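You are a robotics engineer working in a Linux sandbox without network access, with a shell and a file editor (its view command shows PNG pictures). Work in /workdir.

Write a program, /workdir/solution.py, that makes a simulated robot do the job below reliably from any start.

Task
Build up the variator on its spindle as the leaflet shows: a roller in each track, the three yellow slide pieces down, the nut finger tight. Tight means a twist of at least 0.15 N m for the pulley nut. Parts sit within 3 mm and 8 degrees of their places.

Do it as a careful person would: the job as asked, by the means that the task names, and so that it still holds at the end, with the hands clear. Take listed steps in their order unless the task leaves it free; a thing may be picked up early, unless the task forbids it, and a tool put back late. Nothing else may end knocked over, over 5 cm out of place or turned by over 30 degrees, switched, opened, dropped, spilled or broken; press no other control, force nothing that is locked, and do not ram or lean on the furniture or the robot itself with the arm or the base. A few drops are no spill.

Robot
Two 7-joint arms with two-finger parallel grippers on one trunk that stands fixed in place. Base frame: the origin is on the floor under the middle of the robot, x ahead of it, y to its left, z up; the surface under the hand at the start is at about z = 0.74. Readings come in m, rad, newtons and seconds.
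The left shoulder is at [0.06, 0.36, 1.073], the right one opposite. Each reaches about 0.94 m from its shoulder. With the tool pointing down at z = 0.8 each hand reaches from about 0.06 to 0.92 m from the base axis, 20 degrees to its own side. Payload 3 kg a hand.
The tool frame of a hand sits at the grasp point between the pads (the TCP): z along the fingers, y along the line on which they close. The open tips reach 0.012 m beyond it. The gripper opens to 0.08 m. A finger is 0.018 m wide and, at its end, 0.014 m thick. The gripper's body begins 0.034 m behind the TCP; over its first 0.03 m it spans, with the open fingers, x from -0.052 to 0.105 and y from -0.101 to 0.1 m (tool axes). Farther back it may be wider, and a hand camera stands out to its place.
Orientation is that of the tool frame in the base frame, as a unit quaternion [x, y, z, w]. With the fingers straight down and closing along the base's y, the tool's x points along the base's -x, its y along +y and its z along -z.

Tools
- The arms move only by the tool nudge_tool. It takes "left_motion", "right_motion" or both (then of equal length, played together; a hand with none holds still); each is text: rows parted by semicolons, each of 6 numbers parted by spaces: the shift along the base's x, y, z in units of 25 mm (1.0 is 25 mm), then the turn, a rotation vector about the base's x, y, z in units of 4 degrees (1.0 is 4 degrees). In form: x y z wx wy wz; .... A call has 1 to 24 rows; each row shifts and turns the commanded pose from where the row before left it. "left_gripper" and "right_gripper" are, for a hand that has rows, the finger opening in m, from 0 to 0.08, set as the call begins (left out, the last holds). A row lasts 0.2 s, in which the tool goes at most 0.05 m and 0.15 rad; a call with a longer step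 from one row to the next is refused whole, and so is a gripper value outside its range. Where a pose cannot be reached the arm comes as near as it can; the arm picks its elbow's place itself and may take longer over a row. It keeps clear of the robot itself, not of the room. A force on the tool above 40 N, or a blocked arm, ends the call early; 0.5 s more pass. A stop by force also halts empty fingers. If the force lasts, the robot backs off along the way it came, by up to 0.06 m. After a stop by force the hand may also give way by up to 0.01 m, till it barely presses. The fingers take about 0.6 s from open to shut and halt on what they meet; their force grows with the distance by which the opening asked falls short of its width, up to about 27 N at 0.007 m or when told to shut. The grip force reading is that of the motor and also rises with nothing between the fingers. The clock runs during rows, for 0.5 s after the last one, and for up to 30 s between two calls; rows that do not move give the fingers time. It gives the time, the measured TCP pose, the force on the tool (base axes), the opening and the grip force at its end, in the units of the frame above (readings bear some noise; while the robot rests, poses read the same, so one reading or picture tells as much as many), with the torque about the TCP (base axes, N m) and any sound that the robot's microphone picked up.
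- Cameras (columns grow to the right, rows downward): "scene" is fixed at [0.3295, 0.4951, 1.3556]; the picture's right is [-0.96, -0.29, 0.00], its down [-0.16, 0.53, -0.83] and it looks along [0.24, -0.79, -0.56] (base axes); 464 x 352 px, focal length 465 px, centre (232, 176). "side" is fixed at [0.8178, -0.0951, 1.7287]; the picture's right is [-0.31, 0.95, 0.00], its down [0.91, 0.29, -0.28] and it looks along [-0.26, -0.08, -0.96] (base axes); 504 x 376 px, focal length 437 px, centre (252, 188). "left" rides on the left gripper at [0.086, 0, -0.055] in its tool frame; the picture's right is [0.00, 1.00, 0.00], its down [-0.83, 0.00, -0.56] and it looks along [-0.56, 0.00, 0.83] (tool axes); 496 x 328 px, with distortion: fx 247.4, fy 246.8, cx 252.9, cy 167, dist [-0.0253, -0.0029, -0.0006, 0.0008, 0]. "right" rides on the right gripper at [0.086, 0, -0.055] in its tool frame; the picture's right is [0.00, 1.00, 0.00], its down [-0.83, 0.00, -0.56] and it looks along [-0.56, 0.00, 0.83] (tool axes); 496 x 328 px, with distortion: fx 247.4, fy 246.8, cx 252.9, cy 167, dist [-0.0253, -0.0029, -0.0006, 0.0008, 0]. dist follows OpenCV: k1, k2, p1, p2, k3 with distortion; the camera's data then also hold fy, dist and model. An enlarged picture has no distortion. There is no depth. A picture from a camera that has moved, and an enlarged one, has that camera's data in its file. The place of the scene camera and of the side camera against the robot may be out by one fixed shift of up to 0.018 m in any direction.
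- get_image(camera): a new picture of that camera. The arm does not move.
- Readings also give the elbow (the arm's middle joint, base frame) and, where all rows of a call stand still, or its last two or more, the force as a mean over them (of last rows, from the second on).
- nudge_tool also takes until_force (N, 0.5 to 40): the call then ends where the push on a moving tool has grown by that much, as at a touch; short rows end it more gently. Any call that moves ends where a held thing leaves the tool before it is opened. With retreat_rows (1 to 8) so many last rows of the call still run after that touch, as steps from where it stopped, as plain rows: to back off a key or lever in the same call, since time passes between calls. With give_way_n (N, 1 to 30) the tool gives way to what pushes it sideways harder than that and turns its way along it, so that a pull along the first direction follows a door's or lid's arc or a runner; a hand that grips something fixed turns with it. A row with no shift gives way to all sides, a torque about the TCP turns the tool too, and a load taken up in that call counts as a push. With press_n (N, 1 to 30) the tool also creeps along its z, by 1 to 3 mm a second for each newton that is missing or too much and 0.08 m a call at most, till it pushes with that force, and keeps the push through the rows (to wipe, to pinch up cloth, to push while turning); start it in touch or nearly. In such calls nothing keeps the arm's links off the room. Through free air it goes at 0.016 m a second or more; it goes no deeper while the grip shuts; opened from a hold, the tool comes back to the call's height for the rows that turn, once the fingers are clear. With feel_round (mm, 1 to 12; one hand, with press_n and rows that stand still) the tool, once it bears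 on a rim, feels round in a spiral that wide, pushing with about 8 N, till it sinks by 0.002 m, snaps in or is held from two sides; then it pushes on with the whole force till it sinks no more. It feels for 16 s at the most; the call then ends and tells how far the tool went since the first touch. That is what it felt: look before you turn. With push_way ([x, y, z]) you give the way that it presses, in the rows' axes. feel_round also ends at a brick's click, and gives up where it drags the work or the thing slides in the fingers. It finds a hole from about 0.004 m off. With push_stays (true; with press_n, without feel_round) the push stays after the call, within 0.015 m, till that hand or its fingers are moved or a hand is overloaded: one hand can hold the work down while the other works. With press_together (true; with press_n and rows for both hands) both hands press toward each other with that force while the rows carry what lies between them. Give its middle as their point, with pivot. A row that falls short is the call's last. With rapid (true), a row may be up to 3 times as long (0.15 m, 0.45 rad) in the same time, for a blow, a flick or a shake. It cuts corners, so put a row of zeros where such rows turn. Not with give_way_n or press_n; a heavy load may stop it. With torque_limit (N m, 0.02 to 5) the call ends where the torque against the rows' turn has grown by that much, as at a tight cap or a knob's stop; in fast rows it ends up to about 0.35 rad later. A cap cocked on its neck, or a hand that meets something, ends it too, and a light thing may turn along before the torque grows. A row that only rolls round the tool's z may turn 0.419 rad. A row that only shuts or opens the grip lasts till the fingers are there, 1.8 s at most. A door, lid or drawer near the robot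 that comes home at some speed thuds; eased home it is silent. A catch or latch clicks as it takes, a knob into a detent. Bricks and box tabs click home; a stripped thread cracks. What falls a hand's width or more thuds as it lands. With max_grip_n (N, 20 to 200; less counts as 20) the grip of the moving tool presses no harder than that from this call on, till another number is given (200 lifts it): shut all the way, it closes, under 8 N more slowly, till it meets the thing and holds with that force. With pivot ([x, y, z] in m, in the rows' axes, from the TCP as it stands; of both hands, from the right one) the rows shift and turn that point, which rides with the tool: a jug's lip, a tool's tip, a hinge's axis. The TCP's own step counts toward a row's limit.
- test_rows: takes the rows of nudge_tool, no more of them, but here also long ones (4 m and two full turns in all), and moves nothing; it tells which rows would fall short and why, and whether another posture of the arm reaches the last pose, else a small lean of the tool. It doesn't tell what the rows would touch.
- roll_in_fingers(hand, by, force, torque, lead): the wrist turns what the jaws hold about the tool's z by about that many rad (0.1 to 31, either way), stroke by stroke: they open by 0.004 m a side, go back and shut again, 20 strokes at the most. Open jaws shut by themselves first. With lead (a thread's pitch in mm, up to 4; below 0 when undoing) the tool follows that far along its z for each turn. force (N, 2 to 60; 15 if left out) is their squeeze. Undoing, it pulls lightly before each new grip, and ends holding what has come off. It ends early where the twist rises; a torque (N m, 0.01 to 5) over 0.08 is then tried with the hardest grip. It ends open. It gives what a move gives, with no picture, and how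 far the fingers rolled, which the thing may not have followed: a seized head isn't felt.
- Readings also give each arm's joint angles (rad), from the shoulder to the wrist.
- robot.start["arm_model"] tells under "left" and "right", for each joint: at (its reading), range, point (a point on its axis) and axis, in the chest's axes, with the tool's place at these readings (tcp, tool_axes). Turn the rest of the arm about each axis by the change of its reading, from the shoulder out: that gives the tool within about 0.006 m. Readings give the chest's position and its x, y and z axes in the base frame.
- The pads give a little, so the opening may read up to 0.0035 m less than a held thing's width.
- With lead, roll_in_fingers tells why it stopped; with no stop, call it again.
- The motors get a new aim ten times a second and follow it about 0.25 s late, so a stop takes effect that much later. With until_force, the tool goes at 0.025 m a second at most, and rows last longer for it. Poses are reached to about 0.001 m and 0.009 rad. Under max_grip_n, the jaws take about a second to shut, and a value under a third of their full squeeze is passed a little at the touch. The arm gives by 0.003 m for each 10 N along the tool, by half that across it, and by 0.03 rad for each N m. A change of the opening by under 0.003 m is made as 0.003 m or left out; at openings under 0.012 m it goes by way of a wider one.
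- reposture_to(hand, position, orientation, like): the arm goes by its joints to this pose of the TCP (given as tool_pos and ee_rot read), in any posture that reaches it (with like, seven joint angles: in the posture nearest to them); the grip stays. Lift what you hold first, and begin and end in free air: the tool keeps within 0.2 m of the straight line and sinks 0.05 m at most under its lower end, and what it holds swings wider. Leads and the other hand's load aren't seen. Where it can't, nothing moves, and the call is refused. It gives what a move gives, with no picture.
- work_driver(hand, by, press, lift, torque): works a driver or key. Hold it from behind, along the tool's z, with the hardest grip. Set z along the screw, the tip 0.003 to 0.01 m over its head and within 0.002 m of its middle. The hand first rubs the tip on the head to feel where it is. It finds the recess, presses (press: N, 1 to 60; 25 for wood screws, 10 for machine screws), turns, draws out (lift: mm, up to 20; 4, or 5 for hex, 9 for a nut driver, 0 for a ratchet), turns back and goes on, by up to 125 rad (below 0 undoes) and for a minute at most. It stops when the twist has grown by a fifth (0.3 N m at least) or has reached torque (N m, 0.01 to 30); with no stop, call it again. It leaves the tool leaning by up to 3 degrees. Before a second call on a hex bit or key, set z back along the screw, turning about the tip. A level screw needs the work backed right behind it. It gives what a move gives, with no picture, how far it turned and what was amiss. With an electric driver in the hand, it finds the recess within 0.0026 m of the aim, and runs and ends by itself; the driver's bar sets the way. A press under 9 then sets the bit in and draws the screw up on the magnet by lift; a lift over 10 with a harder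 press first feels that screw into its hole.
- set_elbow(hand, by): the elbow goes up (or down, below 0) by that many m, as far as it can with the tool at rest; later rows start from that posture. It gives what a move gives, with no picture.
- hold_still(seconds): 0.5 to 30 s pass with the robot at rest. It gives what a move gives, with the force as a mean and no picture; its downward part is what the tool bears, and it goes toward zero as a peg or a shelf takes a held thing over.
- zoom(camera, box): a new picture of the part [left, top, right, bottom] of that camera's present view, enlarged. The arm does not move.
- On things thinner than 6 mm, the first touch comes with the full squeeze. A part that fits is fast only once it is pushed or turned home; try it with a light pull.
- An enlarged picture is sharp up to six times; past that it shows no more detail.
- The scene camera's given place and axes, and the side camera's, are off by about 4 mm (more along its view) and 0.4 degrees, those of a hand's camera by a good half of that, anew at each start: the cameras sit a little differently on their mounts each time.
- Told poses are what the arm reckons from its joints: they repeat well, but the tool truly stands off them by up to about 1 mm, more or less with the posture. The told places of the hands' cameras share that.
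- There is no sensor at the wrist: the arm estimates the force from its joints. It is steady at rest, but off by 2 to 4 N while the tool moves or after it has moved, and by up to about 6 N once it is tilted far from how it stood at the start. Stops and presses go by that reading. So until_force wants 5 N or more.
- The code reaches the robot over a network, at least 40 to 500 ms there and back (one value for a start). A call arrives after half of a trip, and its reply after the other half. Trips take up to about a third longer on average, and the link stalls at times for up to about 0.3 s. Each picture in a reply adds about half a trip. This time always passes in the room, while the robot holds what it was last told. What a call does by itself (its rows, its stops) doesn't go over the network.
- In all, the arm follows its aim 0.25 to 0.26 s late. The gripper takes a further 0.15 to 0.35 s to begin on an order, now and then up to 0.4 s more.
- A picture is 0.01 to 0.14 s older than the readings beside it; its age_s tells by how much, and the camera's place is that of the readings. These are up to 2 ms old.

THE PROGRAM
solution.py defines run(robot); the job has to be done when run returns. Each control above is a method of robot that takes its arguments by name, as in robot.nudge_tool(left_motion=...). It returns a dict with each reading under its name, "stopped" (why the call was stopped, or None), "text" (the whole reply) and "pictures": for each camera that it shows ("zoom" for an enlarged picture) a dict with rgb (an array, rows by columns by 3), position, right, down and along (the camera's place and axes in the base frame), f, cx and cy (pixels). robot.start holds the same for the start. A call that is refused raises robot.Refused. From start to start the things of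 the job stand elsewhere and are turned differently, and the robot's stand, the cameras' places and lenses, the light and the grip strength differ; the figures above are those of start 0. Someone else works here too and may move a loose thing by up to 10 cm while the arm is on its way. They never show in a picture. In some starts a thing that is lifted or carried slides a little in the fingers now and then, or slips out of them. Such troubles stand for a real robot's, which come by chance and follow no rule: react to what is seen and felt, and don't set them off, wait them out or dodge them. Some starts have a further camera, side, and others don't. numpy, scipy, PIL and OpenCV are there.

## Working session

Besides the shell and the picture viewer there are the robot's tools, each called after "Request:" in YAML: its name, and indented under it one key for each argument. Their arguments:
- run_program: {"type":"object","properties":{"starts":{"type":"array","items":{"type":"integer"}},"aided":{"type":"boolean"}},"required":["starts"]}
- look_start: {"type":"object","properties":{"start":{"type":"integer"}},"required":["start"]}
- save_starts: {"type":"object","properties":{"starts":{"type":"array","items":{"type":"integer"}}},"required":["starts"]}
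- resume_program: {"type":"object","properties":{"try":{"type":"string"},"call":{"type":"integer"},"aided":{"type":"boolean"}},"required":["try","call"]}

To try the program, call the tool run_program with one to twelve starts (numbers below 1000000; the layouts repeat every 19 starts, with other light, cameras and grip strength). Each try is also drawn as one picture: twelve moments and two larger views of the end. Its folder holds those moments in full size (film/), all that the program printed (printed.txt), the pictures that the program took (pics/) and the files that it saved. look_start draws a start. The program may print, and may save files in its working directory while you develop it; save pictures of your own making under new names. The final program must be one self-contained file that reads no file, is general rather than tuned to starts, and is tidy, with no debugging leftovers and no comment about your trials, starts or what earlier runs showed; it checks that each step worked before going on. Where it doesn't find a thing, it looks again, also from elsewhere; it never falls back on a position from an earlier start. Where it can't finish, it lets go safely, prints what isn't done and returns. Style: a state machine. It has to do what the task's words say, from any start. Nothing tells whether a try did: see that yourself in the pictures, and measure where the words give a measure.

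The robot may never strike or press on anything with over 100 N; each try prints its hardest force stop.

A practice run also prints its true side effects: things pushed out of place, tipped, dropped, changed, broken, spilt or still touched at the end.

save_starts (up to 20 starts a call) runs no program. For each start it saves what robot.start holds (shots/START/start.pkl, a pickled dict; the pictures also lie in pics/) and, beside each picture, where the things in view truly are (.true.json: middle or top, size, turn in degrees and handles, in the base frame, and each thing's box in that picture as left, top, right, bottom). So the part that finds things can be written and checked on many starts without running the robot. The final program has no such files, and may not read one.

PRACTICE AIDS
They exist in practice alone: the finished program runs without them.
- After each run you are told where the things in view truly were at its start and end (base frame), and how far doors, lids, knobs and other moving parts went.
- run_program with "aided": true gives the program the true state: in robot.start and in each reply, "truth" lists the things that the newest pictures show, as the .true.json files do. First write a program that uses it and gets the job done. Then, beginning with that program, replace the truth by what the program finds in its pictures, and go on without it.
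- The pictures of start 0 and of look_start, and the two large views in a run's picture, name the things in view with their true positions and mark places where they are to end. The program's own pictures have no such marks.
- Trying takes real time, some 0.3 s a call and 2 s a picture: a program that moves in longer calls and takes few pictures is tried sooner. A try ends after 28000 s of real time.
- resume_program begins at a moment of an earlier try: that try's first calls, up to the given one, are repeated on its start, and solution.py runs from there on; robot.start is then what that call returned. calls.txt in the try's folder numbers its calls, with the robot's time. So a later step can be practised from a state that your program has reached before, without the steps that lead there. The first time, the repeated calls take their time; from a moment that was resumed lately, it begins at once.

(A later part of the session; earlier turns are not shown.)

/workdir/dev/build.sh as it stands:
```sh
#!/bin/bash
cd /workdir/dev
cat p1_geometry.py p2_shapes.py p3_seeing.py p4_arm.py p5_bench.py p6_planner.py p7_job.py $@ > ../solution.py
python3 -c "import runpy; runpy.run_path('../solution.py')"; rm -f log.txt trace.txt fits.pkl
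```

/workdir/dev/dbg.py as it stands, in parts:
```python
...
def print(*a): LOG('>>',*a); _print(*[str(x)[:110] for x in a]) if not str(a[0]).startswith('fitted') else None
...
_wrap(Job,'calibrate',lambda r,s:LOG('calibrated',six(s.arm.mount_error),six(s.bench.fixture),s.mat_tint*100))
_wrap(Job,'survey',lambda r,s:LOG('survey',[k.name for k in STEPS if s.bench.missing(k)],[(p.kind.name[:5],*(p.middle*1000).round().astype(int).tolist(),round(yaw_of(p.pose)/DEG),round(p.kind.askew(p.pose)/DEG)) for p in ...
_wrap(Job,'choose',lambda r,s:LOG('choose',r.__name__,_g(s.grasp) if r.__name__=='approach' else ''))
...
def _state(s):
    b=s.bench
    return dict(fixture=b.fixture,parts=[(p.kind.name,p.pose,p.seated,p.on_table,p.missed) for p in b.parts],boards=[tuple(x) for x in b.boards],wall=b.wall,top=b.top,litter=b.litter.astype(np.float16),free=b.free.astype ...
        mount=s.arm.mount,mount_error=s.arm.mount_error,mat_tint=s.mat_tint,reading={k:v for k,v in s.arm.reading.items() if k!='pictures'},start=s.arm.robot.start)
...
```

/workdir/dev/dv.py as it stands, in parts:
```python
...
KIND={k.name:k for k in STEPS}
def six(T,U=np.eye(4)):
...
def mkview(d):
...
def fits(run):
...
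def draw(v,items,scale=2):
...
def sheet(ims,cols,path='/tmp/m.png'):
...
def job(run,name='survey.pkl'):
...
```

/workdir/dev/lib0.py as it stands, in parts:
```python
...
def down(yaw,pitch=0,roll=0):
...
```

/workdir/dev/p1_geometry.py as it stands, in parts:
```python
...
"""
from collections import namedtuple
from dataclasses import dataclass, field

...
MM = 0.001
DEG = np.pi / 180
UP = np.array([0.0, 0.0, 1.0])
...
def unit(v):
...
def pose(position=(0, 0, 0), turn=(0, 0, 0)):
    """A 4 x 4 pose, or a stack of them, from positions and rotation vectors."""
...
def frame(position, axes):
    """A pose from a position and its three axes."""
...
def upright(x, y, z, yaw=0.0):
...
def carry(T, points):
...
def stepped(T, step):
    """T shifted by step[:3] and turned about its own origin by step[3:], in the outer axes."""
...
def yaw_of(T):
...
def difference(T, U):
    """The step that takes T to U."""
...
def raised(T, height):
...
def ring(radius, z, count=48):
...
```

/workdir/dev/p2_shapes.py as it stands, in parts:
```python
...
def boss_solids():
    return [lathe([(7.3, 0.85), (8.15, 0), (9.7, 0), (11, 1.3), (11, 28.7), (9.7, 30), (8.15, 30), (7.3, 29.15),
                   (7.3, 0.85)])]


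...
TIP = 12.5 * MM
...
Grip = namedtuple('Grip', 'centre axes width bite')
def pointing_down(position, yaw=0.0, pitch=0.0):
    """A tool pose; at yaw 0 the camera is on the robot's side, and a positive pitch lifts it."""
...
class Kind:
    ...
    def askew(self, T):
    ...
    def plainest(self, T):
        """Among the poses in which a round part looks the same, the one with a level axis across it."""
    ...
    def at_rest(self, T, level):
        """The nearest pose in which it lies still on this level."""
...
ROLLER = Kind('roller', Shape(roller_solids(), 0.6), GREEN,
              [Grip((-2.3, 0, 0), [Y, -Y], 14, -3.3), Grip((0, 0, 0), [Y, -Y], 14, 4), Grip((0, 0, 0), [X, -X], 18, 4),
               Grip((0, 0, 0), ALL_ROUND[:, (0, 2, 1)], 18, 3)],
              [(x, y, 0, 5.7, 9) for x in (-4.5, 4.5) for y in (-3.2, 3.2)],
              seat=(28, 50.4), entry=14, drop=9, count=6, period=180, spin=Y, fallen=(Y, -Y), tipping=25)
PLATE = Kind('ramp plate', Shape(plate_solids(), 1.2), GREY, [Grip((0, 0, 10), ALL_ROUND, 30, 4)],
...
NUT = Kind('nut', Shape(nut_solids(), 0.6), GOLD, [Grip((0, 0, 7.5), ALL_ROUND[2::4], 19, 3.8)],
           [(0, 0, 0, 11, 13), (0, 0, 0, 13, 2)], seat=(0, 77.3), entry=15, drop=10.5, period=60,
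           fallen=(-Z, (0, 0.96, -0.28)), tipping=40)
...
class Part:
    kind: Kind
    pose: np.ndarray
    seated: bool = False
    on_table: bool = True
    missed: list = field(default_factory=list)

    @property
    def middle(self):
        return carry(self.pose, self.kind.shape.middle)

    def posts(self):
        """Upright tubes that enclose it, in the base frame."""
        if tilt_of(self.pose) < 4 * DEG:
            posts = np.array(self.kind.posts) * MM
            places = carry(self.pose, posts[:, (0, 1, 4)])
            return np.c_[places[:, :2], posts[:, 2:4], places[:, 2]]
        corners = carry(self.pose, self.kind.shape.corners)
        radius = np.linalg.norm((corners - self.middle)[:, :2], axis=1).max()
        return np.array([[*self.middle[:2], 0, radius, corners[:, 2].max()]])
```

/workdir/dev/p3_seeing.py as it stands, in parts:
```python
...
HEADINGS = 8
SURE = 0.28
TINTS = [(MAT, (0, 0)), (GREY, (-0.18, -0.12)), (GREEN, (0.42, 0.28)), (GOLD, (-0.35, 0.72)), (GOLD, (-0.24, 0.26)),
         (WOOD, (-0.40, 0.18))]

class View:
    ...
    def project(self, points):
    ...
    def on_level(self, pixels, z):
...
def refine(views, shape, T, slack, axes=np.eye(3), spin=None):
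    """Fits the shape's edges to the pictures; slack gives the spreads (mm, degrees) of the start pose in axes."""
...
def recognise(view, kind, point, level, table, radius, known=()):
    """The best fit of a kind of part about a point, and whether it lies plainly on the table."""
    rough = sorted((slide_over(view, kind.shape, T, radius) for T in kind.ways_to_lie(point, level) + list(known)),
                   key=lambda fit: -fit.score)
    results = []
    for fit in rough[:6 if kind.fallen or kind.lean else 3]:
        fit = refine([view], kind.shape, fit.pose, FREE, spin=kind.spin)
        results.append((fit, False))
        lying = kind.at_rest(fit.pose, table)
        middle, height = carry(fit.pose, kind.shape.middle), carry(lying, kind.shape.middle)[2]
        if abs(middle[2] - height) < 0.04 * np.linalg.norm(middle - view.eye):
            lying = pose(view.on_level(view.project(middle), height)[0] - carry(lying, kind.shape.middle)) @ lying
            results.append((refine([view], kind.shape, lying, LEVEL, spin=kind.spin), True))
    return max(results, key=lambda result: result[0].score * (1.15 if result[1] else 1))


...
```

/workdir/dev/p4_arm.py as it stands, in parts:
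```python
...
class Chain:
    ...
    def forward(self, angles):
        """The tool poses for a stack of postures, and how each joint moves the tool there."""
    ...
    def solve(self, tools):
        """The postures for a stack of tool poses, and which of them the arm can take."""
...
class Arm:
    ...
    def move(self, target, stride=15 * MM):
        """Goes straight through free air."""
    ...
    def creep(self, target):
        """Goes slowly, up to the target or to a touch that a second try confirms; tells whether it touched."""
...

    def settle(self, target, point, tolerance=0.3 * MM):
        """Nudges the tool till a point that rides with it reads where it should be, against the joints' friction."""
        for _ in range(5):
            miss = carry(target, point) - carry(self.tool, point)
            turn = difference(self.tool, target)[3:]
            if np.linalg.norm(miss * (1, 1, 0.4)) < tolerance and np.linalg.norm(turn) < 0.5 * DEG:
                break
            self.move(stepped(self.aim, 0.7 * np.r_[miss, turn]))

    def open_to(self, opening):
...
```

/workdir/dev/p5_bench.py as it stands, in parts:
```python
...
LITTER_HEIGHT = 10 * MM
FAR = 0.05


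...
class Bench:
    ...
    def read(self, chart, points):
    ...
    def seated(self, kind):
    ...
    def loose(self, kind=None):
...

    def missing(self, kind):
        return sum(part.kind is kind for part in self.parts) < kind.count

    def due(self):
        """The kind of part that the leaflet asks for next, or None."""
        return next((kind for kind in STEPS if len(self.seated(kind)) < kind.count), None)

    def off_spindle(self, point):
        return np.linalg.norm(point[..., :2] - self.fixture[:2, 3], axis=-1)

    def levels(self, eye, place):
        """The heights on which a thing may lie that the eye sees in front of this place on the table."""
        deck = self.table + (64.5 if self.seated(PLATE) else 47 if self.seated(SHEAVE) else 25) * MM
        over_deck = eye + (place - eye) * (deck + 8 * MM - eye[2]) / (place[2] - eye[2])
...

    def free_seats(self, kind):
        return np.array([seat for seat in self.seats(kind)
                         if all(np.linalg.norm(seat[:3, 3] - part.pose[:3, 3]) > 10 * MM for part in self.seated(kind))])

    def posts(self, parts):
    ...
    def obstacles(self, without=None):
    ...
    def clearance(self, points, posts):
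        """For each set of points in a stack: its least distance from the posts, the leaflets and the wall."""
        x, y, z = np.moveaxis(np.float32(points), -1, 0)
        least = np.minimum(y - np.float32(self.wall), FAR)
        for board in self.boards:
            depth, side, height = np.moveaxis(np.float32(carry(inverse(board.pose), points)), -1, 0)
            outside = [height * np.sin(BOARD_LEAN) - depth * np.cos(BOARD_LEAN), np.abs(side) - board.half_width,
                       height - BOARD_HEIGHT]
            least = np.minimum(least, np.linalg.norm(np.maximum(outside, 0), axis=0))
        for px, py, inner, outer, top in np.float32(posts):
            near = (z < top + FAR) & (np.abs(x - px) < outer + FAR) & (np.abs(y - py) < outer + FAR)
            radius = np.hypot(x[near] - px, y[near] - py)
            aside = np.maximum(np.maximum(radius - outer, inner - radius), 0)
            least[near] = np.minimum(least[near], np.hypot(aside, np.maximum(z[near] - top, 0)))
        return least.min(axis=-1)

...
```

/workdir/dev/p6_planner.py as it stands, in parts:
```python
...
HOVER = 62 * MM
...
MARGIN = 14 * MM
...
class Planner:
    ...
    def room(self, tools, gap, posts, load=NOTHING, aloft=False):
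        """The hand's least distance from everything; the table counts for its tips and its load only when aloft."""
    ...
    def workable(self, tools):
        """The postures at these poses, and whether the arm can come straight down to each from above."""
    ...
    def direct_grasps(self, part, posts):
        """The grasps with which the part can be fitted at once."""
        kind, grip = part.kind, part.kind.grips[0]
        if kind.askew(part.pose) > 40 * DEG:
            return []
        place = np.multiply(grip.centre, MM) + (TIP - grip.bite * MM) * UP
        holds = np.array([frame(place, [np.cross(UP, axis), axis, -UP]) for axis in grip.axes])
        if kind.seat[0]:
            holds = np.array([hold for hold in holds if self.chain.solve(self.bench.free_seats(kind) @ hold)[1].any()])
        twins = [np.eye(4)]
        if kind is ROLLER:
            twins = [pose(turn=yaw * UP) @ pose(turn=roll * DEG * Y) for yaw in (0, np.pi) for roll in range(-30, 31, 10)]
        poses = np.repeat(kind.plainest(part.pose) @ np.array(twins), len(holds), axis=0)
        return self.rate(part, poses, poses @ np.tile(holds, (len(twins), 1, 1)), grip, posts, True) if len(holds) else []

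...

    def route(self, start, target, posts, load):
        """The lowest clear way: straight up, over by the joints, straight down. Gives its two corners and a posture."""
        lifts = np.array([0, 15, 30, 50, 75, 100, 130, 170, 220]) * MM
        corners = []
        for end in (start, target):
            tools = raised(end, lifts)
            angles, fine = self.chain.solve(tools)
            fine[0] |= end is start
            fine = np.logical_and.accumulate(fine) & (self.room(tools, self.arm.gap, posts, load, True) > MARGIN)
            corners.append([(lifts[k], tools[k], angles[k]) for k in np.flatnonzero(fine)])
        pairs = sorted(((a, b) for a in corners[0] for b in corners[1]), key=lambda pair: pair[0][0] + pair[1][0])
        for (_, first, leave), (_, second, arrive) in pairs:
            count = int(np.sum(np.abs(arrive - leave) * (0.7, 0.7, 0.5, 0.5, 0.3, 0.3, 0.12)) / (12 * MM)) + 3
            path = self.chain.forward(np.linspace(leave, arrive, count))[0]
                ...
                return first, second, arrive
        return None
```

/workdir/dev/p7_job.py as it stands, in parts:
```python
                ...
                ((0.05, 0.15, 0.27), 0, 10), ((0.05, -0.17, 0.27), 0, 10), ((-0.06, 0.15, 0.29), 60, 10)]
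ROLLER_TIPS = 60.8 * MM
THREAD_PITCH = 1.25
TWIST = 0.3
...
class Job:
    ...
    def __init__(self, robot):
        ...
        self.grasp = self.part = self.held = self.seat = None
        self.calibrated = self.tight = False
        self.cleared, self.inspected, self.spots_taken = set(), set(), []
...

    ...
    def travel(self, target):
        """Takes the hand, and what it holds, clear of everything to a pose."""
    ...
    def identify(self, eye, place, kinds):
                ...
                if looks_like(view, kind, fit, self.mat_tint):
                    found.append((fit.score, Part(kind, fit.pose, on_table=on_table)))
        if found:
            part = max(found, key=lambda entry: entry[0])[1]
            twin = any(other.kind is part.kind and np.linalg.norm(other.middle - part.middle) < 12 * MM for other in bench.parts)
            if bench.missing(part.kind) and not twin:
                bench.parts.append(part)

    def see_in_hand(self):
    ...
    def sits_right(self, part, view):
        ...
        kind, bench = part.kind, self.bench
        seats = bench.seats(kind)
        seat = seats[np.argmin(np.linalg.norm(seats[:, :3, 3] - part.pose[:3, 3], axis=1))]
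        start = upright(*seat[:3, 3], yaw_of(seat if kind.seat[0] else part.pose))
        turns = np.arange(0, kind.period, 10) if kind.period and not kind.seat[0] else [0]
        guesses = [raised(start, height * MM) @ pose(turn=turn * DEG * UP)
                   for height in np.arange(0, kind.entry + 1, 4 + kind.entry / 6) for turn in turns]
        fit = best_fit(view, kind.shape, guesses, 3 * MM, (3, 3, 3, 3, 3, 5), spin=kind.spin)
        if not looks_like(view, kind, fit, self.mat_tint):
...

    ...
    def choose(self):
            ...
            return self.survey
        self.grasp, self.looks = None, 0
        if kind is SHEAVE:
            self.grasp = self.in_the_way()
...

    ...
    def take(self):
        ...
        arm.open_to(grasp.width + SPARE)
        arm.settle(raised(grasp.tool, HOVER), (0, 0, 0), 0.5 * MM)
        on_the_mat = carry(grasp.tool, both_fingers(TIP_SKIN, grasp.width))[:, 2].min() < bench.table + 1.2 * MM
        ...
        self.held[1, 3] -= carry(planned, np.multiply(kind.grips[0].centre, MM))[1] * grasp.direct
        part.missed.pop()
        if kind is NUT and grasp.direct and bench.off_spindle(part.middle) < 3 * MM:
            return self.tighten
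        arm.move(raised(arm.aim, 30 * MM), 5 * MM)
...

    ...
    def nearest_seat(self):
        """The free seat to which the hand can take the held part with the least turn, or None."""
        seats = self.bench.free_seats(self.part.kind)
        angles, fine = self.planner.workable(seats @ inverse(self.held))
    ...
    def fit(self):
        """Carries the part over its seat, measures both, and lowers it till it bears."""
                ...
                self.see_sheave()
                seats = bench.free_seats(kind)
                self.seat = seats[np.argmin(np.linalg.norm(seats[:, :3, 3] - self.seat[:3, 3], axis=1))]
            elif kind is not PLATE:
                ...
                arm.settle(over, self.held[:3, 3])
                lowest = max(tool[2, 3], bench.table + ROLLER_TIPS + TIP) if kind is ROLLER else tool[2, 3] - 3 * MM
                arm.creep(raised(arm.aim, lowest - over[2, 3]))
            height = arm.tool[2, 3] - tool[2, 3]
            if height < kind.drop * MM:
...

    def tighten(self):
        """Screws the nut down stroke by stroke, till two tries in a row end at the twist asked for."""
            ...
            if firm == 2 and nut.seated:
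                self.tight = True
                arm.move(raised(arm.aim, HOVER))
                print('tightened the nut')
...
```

```bash
cd /workdir; t=$(grep "left the fingers" runs/020_start0/log.txt | awk '{print $1}'); awk -v t=$t '$1>t-22 && $1<t+12' runs/020_start0/log.txt | cut -c1-200; awk -v t=$t '$1>t-14 && $1<t+3' runs/020_start0/trace.txt | cut -c1-130,190-400; awk '$1>362 && $1<378' runs/020_start1/trace.txt | cut -c1-130
```

```text
   269   43   in hand True 0.84 [-0.  -0.2  0.7  0.2  0.   0.4]
   272   43 taken 13.0
   278   44   in hand True 0.82 [ 0.   0.   0.7  0.1 -0.   0.1]
   278   45   sheave 0.61 [ 0.1  0.  59.9]
   285   45 >> fit: the part left the fingers
   289   45   looks roller 0.71 True
   289   45   sits roller True [ 0.6 -0.2  2.3 -0.   0.  -0. ] 0.0
   289   45 choose approach ('roller', 2, 'direct', [764.0, -119.0, 764.0], 'yaw', 32, 'lean', 0)
   291   46   looks roller 0.75 True
   295   46 approach take [ 761.5 -121.6  750.4    0.1    0.    32.1] False ('roller', 3, 'direct', [760.0, -123.0, 766.0], 'yaw', 32, 'lean', 0)
 272.4 r nudge tool [508.5 -65.5 797.1] yaw 91 aim-tool [ 0.5  0.5 -0.1 -0.2  0.1  0.1] F [-0.4  1.6 -0.1] gap 13.0 q [0.56, 0.46,
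 274.5 r repos tool [ 632.3 -158.6  870.3] yaw 90 aim-tool [ 0.4 -0.8  1.  -0.2 -0.1 -0.1] F [-0.8  0.7  0. ] gap 13.0 q [0.34, 0.
 277.6 r nudge tool [ 632.4 -159.   841.1] yaw 90 aim-tool [ 0.3 -0.4  0.2 -0.2 -0.1 -0.1] F [0.3 0.1 0.7] gap 13.0 q [0.34, 0.51,
 280.3 r nudge tool [ 632.4 -159.   841.1] yaw 90 aim-tool [ 0.4 -0.   0.2 -0.2 -0.   0.1] F [0.3 0.2 0.7] gap 13.0 q [0.34, 0.51,
 282.1 r nudge tool [ 632.3 -158.9  822.3] yaw 90 aim-tool [ 0.5 -0.1  0.7 -0.2 -0.   0.1] F [-1.8  1.  -1. ] gap 13.0 q [0.34, 0.
 283.1 r nudge tool [ 632.2 -158.8  822.4] yaw 90 aim-tool [ 0.9 -0.4  1.1 -0.3 -0.   0.1] F [-1.6  1.1 -1.1] gap 13.0 q [0.34, 0.
 284.0 r nudge tool [ 633.2 -159.8  823.7] yaw 90 aim-tool [ 0.3  0.4  0.2 -0.4 -0.   0.2] F [ 1.1  1.4 -0.4] gap 13.0 q [0.33, 0.
 287.2 r nudge tool [ 632.7 -159.1  853.3] yaw 90 aim-tool [ 0.1  0.4 -0.6  0.   0.   0. ] F [-0.7  2.   1.5] gap 0.0 q [0.34, 0.4
 362.9 r nudge tool [ 834.6 -172.5  828.6] yaw 100 aim-tool [-0.2  0.1 -0.6 -0.1  0.   0.1] F [-0.1  0.3 -0.5] gap 23.8 q [0.26, 1
 366.9 r nudge tool [ 833.9 -173.   765.3] yaw 100 aim-tool [ 0.5  0.6  0.7 -0.1  0.   0.1] F [ 0.1  0.9 -0.2] gap 23.8 q [0.26, 1
 368.3 r nudge tool [ 834.  -172.7  765.6] yaw 100 aim-tool [ 0.4  0.3  0.4 -0.1  0.   0.1] F [0.5 0.5 0.2] gap 13.0 q [0.26, 1.41
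 370.4 r nudge tool [ 834.5 -172.2  795.5] yaw 100 aim-tool [-0.1 -0.2  0.5 -0.1  0.   0.1] F [ 0.6 -0.7 -1.3] gap 13.0 q [0.26, 1
 373.2 r repos tool [ 684.1 -209.1  855.5] yaw 90 aim-tool [-0.1 -0.1 -0.   0.1 -0.1 -0.2] F [0.1 0.6 0. ] gap 13.0 q [0.2, 0.56, 
 374.6 r nudge tool [ 684.4 -209.1  840.7] yaw 90 aim-tool [-0.4 -0.1 -0.2  0.1 -0.1 -0.2] F [0.6 0.4 1. ] gap 13.0 q [0.2, 0.59, 
 376.9 r nudge tool [ 684.2 -209.3  870.4] yaw 90 aim-tool [-0.2  0.1  0.1  0.1 -0.2 -0.2] F [-0.3 -0.6  0. ] gap 13.0 q [0.2, 0.5
```

```bash
cd /workdir/dev && cat > o5.py <<'EOF'
from dv import *
import collections
res=collections.defaultdict(list)
for run in sys.argv[1:]:
    j=job(run); table=j.bench.table; cnt=collections.Counter()
    for t,name,T,score,ok,d in fits(run):
        k=KIND[name]
        if not ok or score<0.5 or k is SHEAVE: continue
        v=mkview(d); m=carry(T,k.shape.middle); dist=np.linalg.norm(m-v.eye)
        lying=k.at_rest(T,table); h=carry(lying,k.shape.middle)[2]
        if abs(m[2]-h)>0.006 or k.askew(T)>0.1: continue
        key=(name,dist<0.22); cnt[key]+=1
        if cnt[key]>4: continue
        L=pose(v.on_level(v.project(m),h)[0]-carry(lying,k.shape.middle))@lying
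        a=refine([v],k.shape,L,LEVEL,spin=k.spin); b=refine([v],k.shape,a.pose,(20,20,20,10,10,10),spin=k.spin)
        dz=carry(b.pose,k.shape.middle)[2]-h
        res[key].append((dz/(v.eye[2]-h)*100,a.score,b.score))
for key in sorted(res): r=np.array(res[key]); print(key,r[:,0],r[:,1:].mean(0).round(2).tolist())
EOF
python3 o5.py 020_start0 020_start1
```

```text
('boss', np.False_) [0.6 0.4] [0.59, 0.61]
('boss', np.True_) [0.8 1.2] [0.58, 0.67]
('nut', np.False_) [0.4 0.3 0.2 0.3 0.2 0.3] [0.65, 0.66]
('roller', np.False_) [-1.3 -1.  -1.2 -1.2 -1.4 -1.8 -1.5 -1.6] [0.59, 0.65]
('roller', np.True_) [-0.3 -0.1 -0.1 -0.3  0.6 -0.2 -0.1  0. ] [0.74, 0.75]
('slide piece', np.False_) [-0.2 -0.   0.3 -0.3  0.1  0.4 -0.8  0.1] [0.66, 0.66]
('slide piece', np.True_) [0.8] [0.71, 0.76]
('washer', np.False_) [-0.7 -0.7 -0.6 -0.7] [0.65, 0.66]
```

```bash
cd /workdir/dev && python3 - <<'EOF'
import re
def sub(f,a,b):
    s=open(f).read(); assert s.count(a)==1,(f,a,s.count(a)); open(f,'w').write(s.replace(a,b))
sub('p2_shapes.py',"""(9.7, 0), (11, 1.3), (11, 28.7), (9.7, 30), (8.15, 30), (7.3, 29.15),
                   (7.3, 0.85)])]""","""(9.8, 0), (11.1, 1.3), (11.1, 28.8), (9.8, 30.1), (8.15, 30.1),
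                   (7.3, 29.25), (7.3, 0.85)])]""")
sub('p2_shapes.py',"[Grip((-2.3, 0, 0), [Y, -Y], 14, -3.3),","[Grip((-2.3, 0, 0), [Y, -Y], 14, -4),")
sub('p2_shapes.py',"seat=(28, 50.4), entry=14, drop=9,","seat=(28, 50.4), entry=14, drop=6.5,")
sub('p2_shapes.py',"""    on_table: bool = True
    missed: list = field(default_factory=list)
""","""    on_table: bool = True
    score: float = 1.0
    missed: list = field(default_factory=list)
    rechecks: int = 0
""")
sub('p3_seeing.py',"SURE = 0.28\n","SURE = 0.28\nBEYOND_DOUBT = 0.4\n")
sub('p3_seeing.py',"(1.15 if result[1] else 1)","(1.2 if result[1] else 1)")
sub('p4_arm.py',"""    def settle(self, target, point, tolerance=0.3 * MM):
        \"\"\"Nudges the tool till a point that rides with it reads where it should be, against the joints' friction.\"\"\"
        for _ in range(5):
            miss = carry(target, point) - carry(self.tool, point)
            turn = difference(self.tool, target)[3:]
            if np.linalg.norm(miss * (1, 1, 0.4)) < tolerance and np.linalg.norm(turn) < 0.5 * DEG:
                break
            self.move(stepped(self.aim, 0.7 * np.r_[miss, turn]))
""","""    def settle(self, target, point):
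        \"\"\"Nudges the tool sideways till a point that rides with it reads right, against the joints' friction.\"\"\"
        for _ in range(3):
            miss = (carry(target, point) - carry(self.tool, point)) * (1, 1, 0)
            if np.linalg.norm(miss) < 0.5 * MM:
                break
            self.move(pose(0.6 * miss) @ self.aim)
""")
sub('p5_bench.py',"""    def missing(self, kind):
        return sum(part.kind is kind for part in self.parts) < kind.count
""","""    def missing(self, kind):
        return sum(part.kind is kind and (part.seated or part.score > BEYOND_DOUBT) for part in self.parts) < kind.count

    def add(self, part):
        \"\"\"Notes a part; of two in one place, or of one too many, the less sure one is dropped.\"\"\"
        twins = [other for other in self.parts if (other.kind is part.kind or not other.seated)
                 and np.linalg.norm(other.middle - part.middle) < 12 * MM]
        if any(twin.seated or twin.score >= part.score for twin in twins):
            return
        self.parts = [other for other in self.parts if other not in twins] + [part]
        if len(self.loose(part.kind) + self.seated(part.kind)) > part.kind.count:
            self.parts.remove(min(self.loose(part.kind), key=lambda other: other.score))
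""")
sub('p5_bench.py',"""    def free_seats(self, kind):
        return np.array([seat for seat in self.seats(kind)
                         if all(np.linalg.norm(seat[:3, 3] - part.pose[:3, 3]) > 10 * MM for part in self.seated(kind))])
""","""    def free_seats(self, part):
        others = [other for other in self.parts if other.kind is part.kind and other is not part]
        return np.array([seat for seat in self.seats(part.kind)
                         if all(np.linalg.norm(seat[:3, 3] - other.pose[:3, 3]) > 14 * MM for other in others)])

    def own_seat(self, part):
        \"\"\"The seat that is nearest to a part.\"\"\"
        seats = self.seats(part.kind)
        return seats[np.argmin(np.linalg.norm(seats[:, :3, 3] - part.pose[:3, 3], axis=1))]

    def nearly_seated(self, part):
        miss = part.middle - carry(self.own_seat(part), part.kind.shape.middle)
        return np.linalg.norm(miss[:2]) < 6 * MM and abs(miss[2]) < 14 * MM and part.kind.askew(part.pose) < 25 * DEG
""")
sub('p5_bench.py',"least = np.minimum(y - np.float32(self.wall), FAR)","least = np.minimum(y - np.float32(self.wall + BERTH), FAR)")
sub('p5_bench.py',"least = np.minimum(least, np.linalg.norm(np.maximum(outside, 0), axis=0))","least = np.minimum(least, np.linalg.norm(np.maximum(outside, 0), axis=0) - BERTH)")
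sub('p5_bench.py',"FAR = 0.05\n","BERTH = 3 * MM\nFAR = 0.05\n")
sub('p6_planner.py',"self.bench.free_seats(kind) @ hold","self.bench.free_seats(part) @ hold")
s=open('p6_planner.py').read()
i=s.index("    def route(self")
s=s[:i]+'''    def corners(self, end, posts, load):
        """The poses over this one, or else over and beside it, that leave room to swing; with their postures."""
        gap = self.arm.gap
        for aside in np.vstack([np.zeros(3), ring(20 * MM, 0, 8), ring(40 * MM, 0, 8)]):
            tools = pose(aside) @ raised(end, LIFTS[1:] if aside.any() else LIFTS)
            angles, fine = self.chain.solve(tools)
            fine[0] |= np.allclose(tools[0], self.arm.aim)
            fine = np.logical_and.accumulate(fine) & (self.room(tools, gap, posts, load, True) > MARGIN)
            ways = [pose(np.outer((0.3, 0.6), tool[:3, 3] - end[:3, 3])) @ end for tool in tools]
            found = [(tools[k], angles[k]) for k in np.flatnonzero(fine)
                     if not aside.any() or self.room(ways[k], gap, posts, load, True).min() > 2 * MM]
            if found:
                return found
        return []

    def route(self, start, target, posts, load):
        """The lowest clear way: straight up, over by the joints, straight down. Gives its two corners and a posture."""
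        pairs = itertools.product(self.corners(start, posts, load), self.corners(target, posts, load))
        for (first, leave), (second, arrive) in sorted(pairs, key=lambda pair: pair[0][0][2, 3] + pair[1][0][2, 3]):
            count = int(np.sum(np.abs(arrive - leave) * (0.7, 0.7, 0.5, 0.5, 0.3, 0.3, 0.12)) / (12 * MM)) + 3
            path = self.chain.forward(np.linspace(leave, arrive, count))[0]
            if self.room(path, self.arm.gap, posts, load, True).min() > MARGIN - 1 * MM:
                return first, second, arrive
        return None
'''
s=s.replace("YAWS = ","LIFTS = np.array([0, 15, 30, 50, 75, 100, 130, 170, 220]) * MM\nYAWS = ",1)
open('p6_planner.py','w').write(s)
sub('p1_geometry.py',"from collections import namedtuple\n","import itertools\nfrom collections import namedtuple\n")
f='p7_job.py'
sub(f,"ROLLER_TIPS = 60.8 * MM\n","")
sub(f,"self.calibrated = self.tight = False","self.calibrated = False")
sub(f,"                self.tight = True\n","")
sub(f,"""                    found.append((fit.score, Part(kind, fit.pose, on_table=on_table)))
        if found:
            part = max(found, key=lambda entry: entry[0])[1]
            twin = any(other.kind is part.kind and np.linalg.norm(other.middle - part.middle) < 12 * MM for other in bench.parts)
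            if bench.missing(part.kind) and not twin:
                bench.parts.append(part)
""","""                    found.append(Part(kind, fit.pose, on_table=on_table, score=fit.score))
        if found:
            bench.add(max(found, key=lambda part: part.score))
""")
sub(f,"""        seats = bench.seats(kind)
        seat = seats[np.argmin(np.linalg.norm(seats[:, :3, 3] - part.pose[:3, 3], axis=1))]
        start = upright(*seat[:3, 3], yaw_of(seat if kind.seat[0] else part.pose))
        turns = np.arange(0, kind.period, 10) if kind.period and not kind.seat[0] else [0]
        guesses = [raised(start, height * MM) @ pose(turn=turn * DEG * UP)
                   for height in np.arange(0, kind.entry + 1, 4 + kind.entry / 6) for turn in turns]
""","""        seat = bench.own_seat(part)
        start = upright(*seat[:3, 3], yaw_of(seat if kind.seat[0] else part.pose))
        if kind.seat[0]:
            turns = [np.zeros(3)] + [15 * DEG * axis for axis in ([X, -X] if kind is ROLLER else [X, -X, Y, -Y])]
        else:
            turns = np.outer(np.arange(0, kind.period or 1, 10) * DEG, UP)
        guesses = [raised(start, height * MM) @ pose(turn=turn)
                   for height in np.arange(0, kind.entry + 1, 4 + kind.entry / 6) for turn in turns]
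""")
sub(f,"""        self.grasp, self.looks = None, 0
""","""        for part in parts:
            if bench.nearly_seated(part) and part.rechecks < 2 and kind is not NUT:
                part.rechecks += 1
                self.part = part
                return self.press_home if kind.seat[0] else self.check
        self.grasp, self.looks = None, 0
""")
sub(f,"arm.settle(raised(grasp.tool, HOVER), (0, 0, 0), 0.5 * MM)","arm.settle(raised(grasp.tool, HOVER), (0, 0, 0))")
sub(f,"""        part.missed.pop()
""","""        part.missed.pop()
        part.rechecks = 0
""")
sub(f,"seats = self.bench.free_seats(self.part.kind)","seats = self.bench.free_seats(self.part)")
sub(f,"                seats = bench.free_seats(kind)\n","                seats = bench.free_seats(part)\n")
sub(f,"""                lowest = max(tool[2, 3], bench.table + ROLLER_TIPS + TIP) if kind is ROLLER else tool[2, 3] - 3 * MM
                arm.creep(raised(arm.aim, lowest - over[2, 3]))
""","""                arm.creep(raised(arm.aim, -(kind.entry + 6) * MM))
""")
sub(f,"""    def tighten(self):""","""    def press_home(self):
        \"\"\"Presses lightly with the fingertips on a part that has caught on its way down.\"\"\"
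        arm, kind = self.arm, self.part.kind
        place = (kind.grips[0].centre[0] * MM, 0, kind.shape.corners[:, 2].max() + TIP)
        tools = self.bench.own_seat(self.part) @ np.array([pointing_down(place, yaw) for yaw in (np.pi, 0)])
        tool = tools[np.argmax(self.planner.workable(tools)[1])]
        self.travel(raised(tool, HOVER))
        arm.open_to(4 * MM)
        arm.creep(raised(tool, -2 * MM))
        arm.move(raised(arm.aim, HOVER))
        return self.check

    def tighten(self):""")
sub('dbg.py',"(p.kind.name,p.pose,p.seated,p.on_table,p.missed)","(p.kind.name,p.pose,p.seated,p.on_table,p.score,p.missed)")
sub('dbg.py',"round(p.kind.askew(p.pose)/DEG)) for p","round(p.kind.askew(p.pose)/DEG),round(p.score,2)) for p")
EOF
./build.sh dbg.py; cat ../shots/0/pics/000_scene.true.json | head -c 900; ls ../shots/0/pics
```

```text
{"time_s": 0.0, "things": [{"name": "pulley boss", "centre": [0.536, -0.164, 0.755], "size": [0.022, 0.022, 0.03], "yaw": -128.0, "tilt": 0, "foot_top_z": [0.74, 0.77], "box": [225, 226, 237, 244]}, {"name": "sliding sheave", "centre": [0.694, -0.342, 0.76], "size": [0.11, 0.11, 0.04], "yaw": -125.0, "tilt": 0, "foot_top_z": [0.74, 0.78], "box": [164, 153, 212, 189]}, {"name": "roller weight", "centre": [0.762, -0.122, 0.749], "size": [0.018, 0.014, 0.018], "yaw": -148.0, "tilt": 0, "foot_top_z": [0.74, 0.758], "box": [112, 223, 121, 234]}, {"name": "roller weight", "centre": [0.757, -0.016, 0.749], "size": [0.018, 0.014, 0.018], "yaw": -145.0, "tilt": 0, "foot_top_z": [0.74, 0.758], "box": [84, 259, 95, 272]}, {"name": "roller weight", "centre": [0.832, 0.016, 0.749], "size": [0.018, 0.014, 0.018], "yaw": 113.0, "tilt": 0, "foot_top_z": [0.74, 0.758], "box": [38, 263, 49, 274]}, {"name"000_left.json
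000_left.png
000_left.true.json
000_right.json
000_right.png
000_right.true.json
000_scene.json
000_scene.png
000_scene.true.json
000_side.json
000_side.png
000_side.true.json
```

Request:
run_program:
  starts: [0,1]

```text
start 0: the program ran to its end; ended at 371 s after 235 calls; force stops 0; side effects: none; picture: runs/024_start0/film.png
truly, at the start (base frame, m): pulley boss middle [0.536, -0.164, 0.755], turned -128.0 degrees; sliding sheave middle [0.694, -0.342, 0.76], turned -125.0 degrees; roller weight middle [0.762, -0.122, 0.749], turned -148.0 degrees; roller weight middle [0.757, -0.016, 0.749], turned -145.0 degrees; roller weight middle [0.832, 0.016, 0.749], turned 113.0 degrees; roller weight middle [0.509, -0.063, 0.749], turned -89.0 degrees; roller weight middle [0.488, 0.022, 0.749], turned 47.0 degrees; roller weight middle [0.712, -0.143, 0.749], turned -82.0 degrees; ramp plate middle [0.512, -0.415, 0.753], turned 12.0 degrees; slide piece middle [0.561, -0.083, 0.748], turned 138.0 degrees; slide piece middle [0.447, -0.186, 0.748], turned -133.0 degrees; slide piece middle [0.54, 0.039, 0.748], turned 37.0 degrees; pulley washer middle [0.771, -0.163, 0.747], turned -85.0 degrees; pulley nut middle [0.549, -0.223, 0.747], turned -29.0 degrees; steel plate middle [0.49, 0.117, 0.751], turned -90.0 degrees; release bearing middle [0.49, 0.227, 0.745], turned -90.0 degrees
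truly, at the end (base frame, m): pulley boss middle [0.633, -0.185, 0.785], turned -94.0 degrees; sliding sheave middle [0.633, -0.185, 0.79], turned -91.0 degrees; roller weight middle [0.608, -0.199, 0.79], turned -151.0 degrees; roller weight middle [0.657, -0.199, 0.79], turned 149.0 degrees; roller weight middle [0.832, 0.016, 0.749], turned 113.0 degrees; roller weight middle [0.634, -0.156, 0.79], turned -91.0 degrees; roller weight middle [0.658, -0.171, 0.79], turned 29.0 degrees; roller weight middle [0.609, -0.17, 0.79], turned -31.0 degrees; ramp plate middle [0.512, -0.415, 0.753], turned 12.0 degrees; slide piece middle [0.561, -0.083, 0.748], turned 138.0 degrees; slide piece middle [0.447, -0.186, 0.748], turned -133.0 degrees; slide piece middle [0.54, 0.039, 0.748], turned 37.0 degrees; pulley washer middle [0.771, -0.163, 0.747], turned -85.0 degrees; pulley nut middle [0.549, -0.223, 0.747], turned -29.0 degrees; leaflet middle [0.904, -0.232, 0.873], turned -90.0 degrees; steel plate middle [0.615, 0.117, 0.751], turned -90.0 degrees
check: the roller does not sit right
check: the roller does not sit right
set the roller aside
check: the roller does not sit right
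the roller cannot be taken
not fitted: roller, ramp plate, slide piece, washer, nut

start 1: the program ran to its end; ended at 785 s after 557 calls; force stops 0; side effects: none; picture: runs/024_start1/film.png
truly, at the start (base frame, m): pulley boss middle [0.56, -0.129, 0.755], turned 164.0 degrees; sliding sheave middle [0.736, -0.396, 0.76], turned 99.0 degrees; roller weight middle [0.549, -0.3, 0.749], turned 146.0 degrees; roller weight middle [0.856, -0.445, 0.749], turned 58.0 degrees; roller weight middle [0.865, -0.221, 0.749], turned 33.0 degrees; roller weight middle [0.619, -0.183, 0.749], turned -141.0 degrees; roller weight middle [0.55, -0.224, 0.749], turned 158.0 degrees; roller weight middle [0.834, -0.173, 0.749], turned 100.0 degrees; ramp plate middle [0.551, -0.407, 0.757], turned -122.0 degrees; slide piece middle [0.616, -0.297, 0.748], turned 12.0 degrees; slide piece middle [0.738, -0.29, 0.748], turned -52.0 degrees; slide piece middle [0.603, -0.218, 0.748], turned 167.0 degrees; pulley washer middle [0.765, -0.155, 0.741], turned -71.0 degrees; pulley nut middle [0.854, -0.321, 0.747], turned -42.0 degrees; steel plate middle [0.54, 0.067, 0.751], turned -90.0 degrees; release bearing middle [0.54, 0.177, 0.745], turned -90.0 degrees
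truly, at the end (base frame, m): pulley boss middle [0.683, -0.235, 0.785], turned 118.0 degrees; sliding sheave middle [0.684, -0.235, 0.79], turned 32.0 degrees; roller weight middle [0.685, -0.263, 0.79], turned 92.0 degrees; roller weight middle [0.66, -0.249, 0.79], turned -148.0 degrees; roller weight middle [0.708, -0.22, 0.79], turned 32.0 degrees; roller weight middle [0.659, -0.221, 0.79], turned 152.0 degrees; roller weight middle [0.708, -0.248, 0.79], turned 151.0 degrees; roller weight middle [0.683, -0.206, 0.79], turned 92.0 degrees; ramp plate middle [0.551, -0.407, 0.757], turned -122.0 degrees; slide piece middle [0.616, -0.297, 0.748], turned 12.0 degrees; slide piece middle [0.644, -0.447, 0.748], turned -90.0 degrees; slide piece middle [0.603, -0.218, 0.748], turned 167.0 degrees; pulley washer middle [0.765, -0.155, 0.741], turned -71.0 degrees; pulley nut middle [0.854, -0.321, 0.747], turned -42.0 degrees; steel plate middle [0.665, 0.067, 0.751], turned -90.0 degrees; leaflet middle [1.006, -0.29, 0.873], turned -91.0 degrees
set the roller aside
set the slide piece aside
check: the roller does not sit right
the roller stopped 18.0 mm above its seat
the roller stopped 18.2 mm above its seat
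the roller stopped 17.8 mm above its seat
fit: the roller does not go down
set the roller aside
the roller stopped 18.1 mm above its seat
the roller stopped 17.9 mm above its seat
the roller stopped 17.9 mm above its seat
fit: the roller does not go down
set the roller aside
the roller stopped 18.0 mm above its seat
the roller stopped 18.2 mm above its seat
the roller stopped 17.6 mm above its seat
fit: the roller does not go down
set the roller aside
the roller stopped 18.0 mm above its seat
the roller stopped 17.9 mm above its seat
the roller stopped 17.6 mm above its seat
fit: the roller does not go down
set the roller aside
check: the roller does not sit right
take: the fingers shut to 0.0 mm on the roller
check: the roller does not sit right
check: the roller does not sit right
check: the roller does not sit right
check: the roller does not sit right
approach: the roller is not where it was
check: the roller does not sit right
set the roller aside
check: the roller does not sit right
inspect: the roller no longer sits right
the roller cannot be taken
not fitted: roller, ramp plate, slide piece, washer, nut
```

```bash
cd /workdir; cat > dev/lg.sh <<'EOF'
#!/bin/bash
# lg.sh run from to : log without the routine lines
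awk -v a=${2:-0} -v b=${3:-99999} '$1>=a && $1<=b' /workdir/runs/$1/log.txt | cut -c1-${4:-170} | sed 's/  */ /g'
EOF
chmod +x dev/lg.sh; dev/lg.sh 024_start0 130 | grep -E "sits|let go|>>|creep|STOP|SOUND|looks roller 0.[0-5]"; echo; dev/lg.sh 024_start1 170 | grep -E "sits|let go|>>|STOP|SOUND|looks roller 0.[0-5]" | grep -v "stopped 1"
```

```text
 130 31 creep True [-0. -0. 2.6 0.1 -0. -0. ] [-2.1 0.3 -1.4]
 133 31 let go at [-0.1 0.2 -0.3 0.1 -0. 0. ]
 133 34 sits sliding sheave True [-0.2 0.4 -0.2 0.2 0.1 -0. ] -0.0
 133 34 >> fitted the sliding sheave
 168 36 let go at [-0.1 -0.1 -2.8 -0.2 0.1 -0.1]
 169 37 sits roller True [ 0.1 0.3 0.2 0.3 0.1 -0. ] 0.0
 169 37 >> fitted the roller
 195 38 creep True [ 0.4 0.4 8.5 -0.2 -0. -0.1] [-0.3 0.8 2.8]
 198 38 let go at [-0.8 -0.2 4.6 -0.2 -0. -0.1]
 200 39 sits roller False [ 0.7 -0.3 -2.9 0. 0. 0. ] 3.1
 200 39 >> check: the roller does not sit right
 214 39 sits roller True [-0.2 0.9 0.2 0. -0. 0. ] 0.0
 214 39 >> fitted the roller
 243 41 creep True [ 0.1 0.3 8.1 -0.2 0.1 -0.1] [0.7 0.3 2.1]
 246 41 let go at [-0.2 -0.2 4.1 -0.2 0.1 -0.1]
 247 41 sits roller False [-0. 0.7 -2.9 0. 0. 0. ] 3.1
 247 41 >> check: the roller does not sit right
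 262 42 sits roller True [ 1. -0.7 -0.3 0. -0.2 -0. ] 0.0
 262 42 >> fitted the roller
 297 45 let go at [-1.3 -0.1 -3.4 -0. -0. 0.5]
 297 45 sits roller True [ 0. -0.1 0.4 0. 0. 0. ] 0.0
 297 45 >> fitted the roller
 321 47 let go at [-0.2 -0.3 -3.5 -0. 0.1 0. ]
 321 47 >> set the roller aside
 349 49 creep True [0.5 0.5 7.3 0.2 0.2 0.2] [0.4 1.4 0.1]
 352 49 let go at [-0.5 0.2 4.8 0.2 0.2 -0.2]
 354 49 sits roller False [-0.5 0.3 -2.4 0. 0. 0. ] 2.6
 354 49 >> check: the roller does not sit right
 368 50 sits roller True [ 1.4 0.4 -0.2 -0.1 0.1 0. ] 0.0
 368 50 >> fitted the roller
 368 50 >> the roller cannot be taken
 371 50 >> not fitted: roller, ramp plate, slide piece, washer, nut

 187 33 let go at [-0.4 -0.2 0.1 0.1 0.1 0. ]
 187 37 sits sliding sheave True [-0.3 -0.3 -0.2 0. 0. 0. ] -0.0
 187 37 >> fitted the sliding sheave
 222 40 let go at [-0.7 -0.1 -1.7 0. -0.1 0.1]
 224 40 sits roller False [-0.4 0.7 2.9 0. 0. 0. ] 17.8
 224 40 >> check: the roller does not sit right
 266 44 >> fit: the roller does not go down
 279 45 let go at [-0.2 -0.7 0.1 -0.4 0.2 0. ]
 279 45 >> set the roller aside
 318 49 >> fit: the roller does not go down
 330 49 let go at [-0.5 0.3 0.3 -0.1 0.1 -0. ]
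 330 49 >> set the roller aside
 367 54 >> fit: the roller does not go down
 379 54 let go at [-0.3 0.3 -0.3 -0.5 0.5 -0. ]
 379 54 >> set the roller aside
 420 59 >> fit: the roller does not go down
 434 59 let go at [-1.1 -0.3 0.7 -0.1 0.1 -0.5]
 434 59 >> set the roller aside
 462 61 let go at [-0.6 -0.2 5. 0.2 0.3 0.1]
 464 61 sits roller True [ 1.6 0.2 0.2 0. -0.1 -0. ] 0.0
 464 61 >> fitted the roller
 492 64 let go at [-0.6 -0. 4.8 0.2 0.4 0. ]
 494 64 sits roller False [ 0.2 0.4 -1.9 0. 0. 0. ] 2.0
 494 64 >> check: the roller does not sit right
 508 64 sits roller True [ 0.4 -1.4 -0.3 -0. -0. -0. ] 0.0
 508 64 >> fitted the roller
 525 66 >> take: the fingers shut to 0.0 mm on the roller
 556 68 let go at [-0.3 -0.3 0.5 -0. 0.1 0. ]
 558 68 sits roller False [-0.5 -0. -1.8 0. 0. 0. ] 2.3
 558 68 >> check: the roller does not sit right
 572 69 sits roller True [ 1.1 -0.5 0.1 -0. -0. 0. ] 0.0
 572 69 >> fitted the roller
 600 71 let go at [-0.4 -0. 5.4 -0.1 0. 0.3]
 600 71 sits roller False [ 0.1 -1.1 -1.8 0. 0. 0. ] 2.5
 600 71 >> check: the roller does not sit right
 610 71 sits roller False [ 0.1 -1.1 -1.8 0. 0. 0. ] 2.2
 610 71 >> check: the roller does not sit right
 620 72 sits roller False [ 0.1 -1.1 -1.8 0. 0. 0. ] 2.4
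 620 72 >> check: the roller does not sit right
 625 72 looks roller 0.5 False
 625 72 >> approach: the roller is not where it was
 629 77 looks roller 0.0 False
 629 78 looks roller 0.49 True
 629 78 looks roller 0.0 False
 629 79 looks roller 0.59 True
 647 87 looks roller 0.56 True
 660 89 sits roller False [ 0.1 -1. -1.6 0. 0. 0. ] 2.2
 660 89 >> check: the roller does not sit right
 670 90 sits roller True [ 0.6 -0.9 0.5 -0. -0. 0. ] 0.0
 670 90 >> fitted the roller
 683 90 sits roller True [-1. -0.4 0.3 -0.1 0. 0. ] 0.0
 683 90 >> fitted the roller
 708 91 let go at [-1.2 0.3 -3.1 -0.1 0.2 -0. ]
 708 91 >> set the roller aside
 739 93 let go at [-0.7 -0. 5.8 0.1 -0. -0.1]
 741 93 sits roller False [-0.8 -0. -2.9 0. 0. 0. ] 2.9
 741 93 >> check: the roller does not sit right
 754 94 sits roller True [ 0.5 0.4 0.1 -0.1 -0. -0. ] 0.0
 754 94 >> fitted the roller
 754 95 sits roller True [ 0.9 1. 0.1 -0.4 0.2 0. ] 0.0
 754 95 sits roller True [ 1.7 0.2 -0.2 0. -0.2 0. ] 0.0
 759 96 sits roller False [ 0.4 0.7 -2.9 0. 0. 0. ] 3.0
 759 96 >> inspect: the roller no longer sits right
 764 101 looks roller 0.0 False
 764 101 looks roller 0.51 True
 781 110 >> the roller cannot be taken
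 785 110 >> not fitted: roller, ramp plate, slide piece, washer, nut
```

```bash
cd /workdir/dev && cat > o6.py <<'EOF'
from dv import *
run=sys.argv[1]; ts=[float(x) for x in sys.argv[2].split(',')]; only=sys.argv[3] if len(sys.argv)>3 else ''
ims=[]
for t,name,T,score,ok,d in fits(run):
    if any(abs(t-x)<1.01 for x in ts) and only in name:
        v=mkview(d); im=draw(v,[(KIND[name].shape,T)],0.9)
        cv2.putText(im,f'{t:.0f} {name} {score:.2f} {ok}',(4,14),0,0.5,(0,255,255),1); ims.append(im); print(t,name,round(score,2),ok,six(T),v.eye*1000)
sheet(ims[:12],3)
EOF
python3 o6.py 024_start1 224,625,759
cat > o4.py <<'EOF'
from dv import *
j=job('024_start0','end.pkl'); b=j.bench; P=j.planner
part=b.loose(ROLLER)[0]; print(six(part.pose), len(part.missed))
posts=b.obstacles(part)
place=ROLLER.plainest(part.pose)
for gi,grip in enumerate(ROLLER.grips[1:3]):
  for axis in np.array(grip.axes)@place[:3,:3].T:
    up=unit(UP-axis[2]*axis)
    centre=carry(place,np.multiply(grip.centre,MM))+(TIP+(0.5-grip.bite)*MM)*up
    tools=frame(centre,[np.cross(up,axis),axis,-up])@pose(turn=np.outer(PITCHES,Y))
    lo=P.chain.solve(tools); hi=P.chain.solve(raised(tools,HOVER))
    print(gi,round(yaw_of(tools[7]@DOWN)/DEG),'\n',lo[1]*1,'\n',hi[1]*1,'\n',P.room(tools,grip.width*MM+SPARE,posts)*1000)
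    if lo[1].any(): print(np.round(lo[0][lo[1]],2).tolist()[0])
EOF
python3 o4.py
```

```text
224.2 roller 0.63 True [ 705.7 -244.7  810.5   -3.3    0.9  -30. ] [ 688.7 -218.3  927.6]
624.7 roller 0.5 False [ 710.7 -248.5  809.2    0.2    0.7  151.6] [ 631.7 -203.6  924. ]
758.6 roller 0.71 True [ 707.8 -219.   789.9    0.2    0.1   32.2] [ 689.6 -250.1  927.5]
[833.   17.7 748.9  -0.    0.  113.6] 0
0 114 
 [0 0 0 0 0 0 0 0 0 0 0 0 0 0 0 0 0 0] 
 [0 0 0 0 0 0 0 0 0 0 0 0 0 0 0 0 0 0] 
 [-10.9  -3.   -3.   -3.   -3.   -3.   -3.   -3.   -3.   -3.   -3.   -3.    1.    7.6   9.2   9.3   5.6   2. ]
0 -66 
 [0 0 0 0 0 0 0 0 0 0 0 0 0 0 0 0 0 0] 
 [0 0 0 0 0 0 0 0 0 0 0 0 0 0 0 0 0 0] 
 [-10.9  -0.3   9.1   3.5  -1.1  -3.   -3.   -3.   -3.   -3.   -3.   -3.   -3.   -3.   -3.   -3.   -3.   -3. ]
1 24 
 [1 1 1 0 0 0 0 0 0 0 0 0 0 0 0 0 0 0] 
 [1 1 1 1 0 0 0 0 0 0 0 0 0 0 0 0 0 0] 
 [-10.9  -3.   -3.   -3.   -3.   -3.   -3.   -3.   -3.   -3.   -3.   -3.   -3.   -3.   -3.   -3.   -3.   -3. ]
[0.45, 1.33, 0.0, 0.97, -0.09, 0.24, 0.12]
1 -156 
 [0 0 0 0 0 0 0 0 0 0 0 0 1 1 1 1 1 0] 
 [0 0 0 0 0 0 0 0 0 0 0 1 1 1 1 1 1 0] 
 [-10.9  -3.   -3.   -3.   -3.   -3.   -3.   -3.   -3.   -3.   -3.   -3.   -3.   -3.   -3.   -3.   -3.   -3. ]
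[0.46, 1.39, 0.0, 0.75, -0.03, 0.56, -3.07]
```

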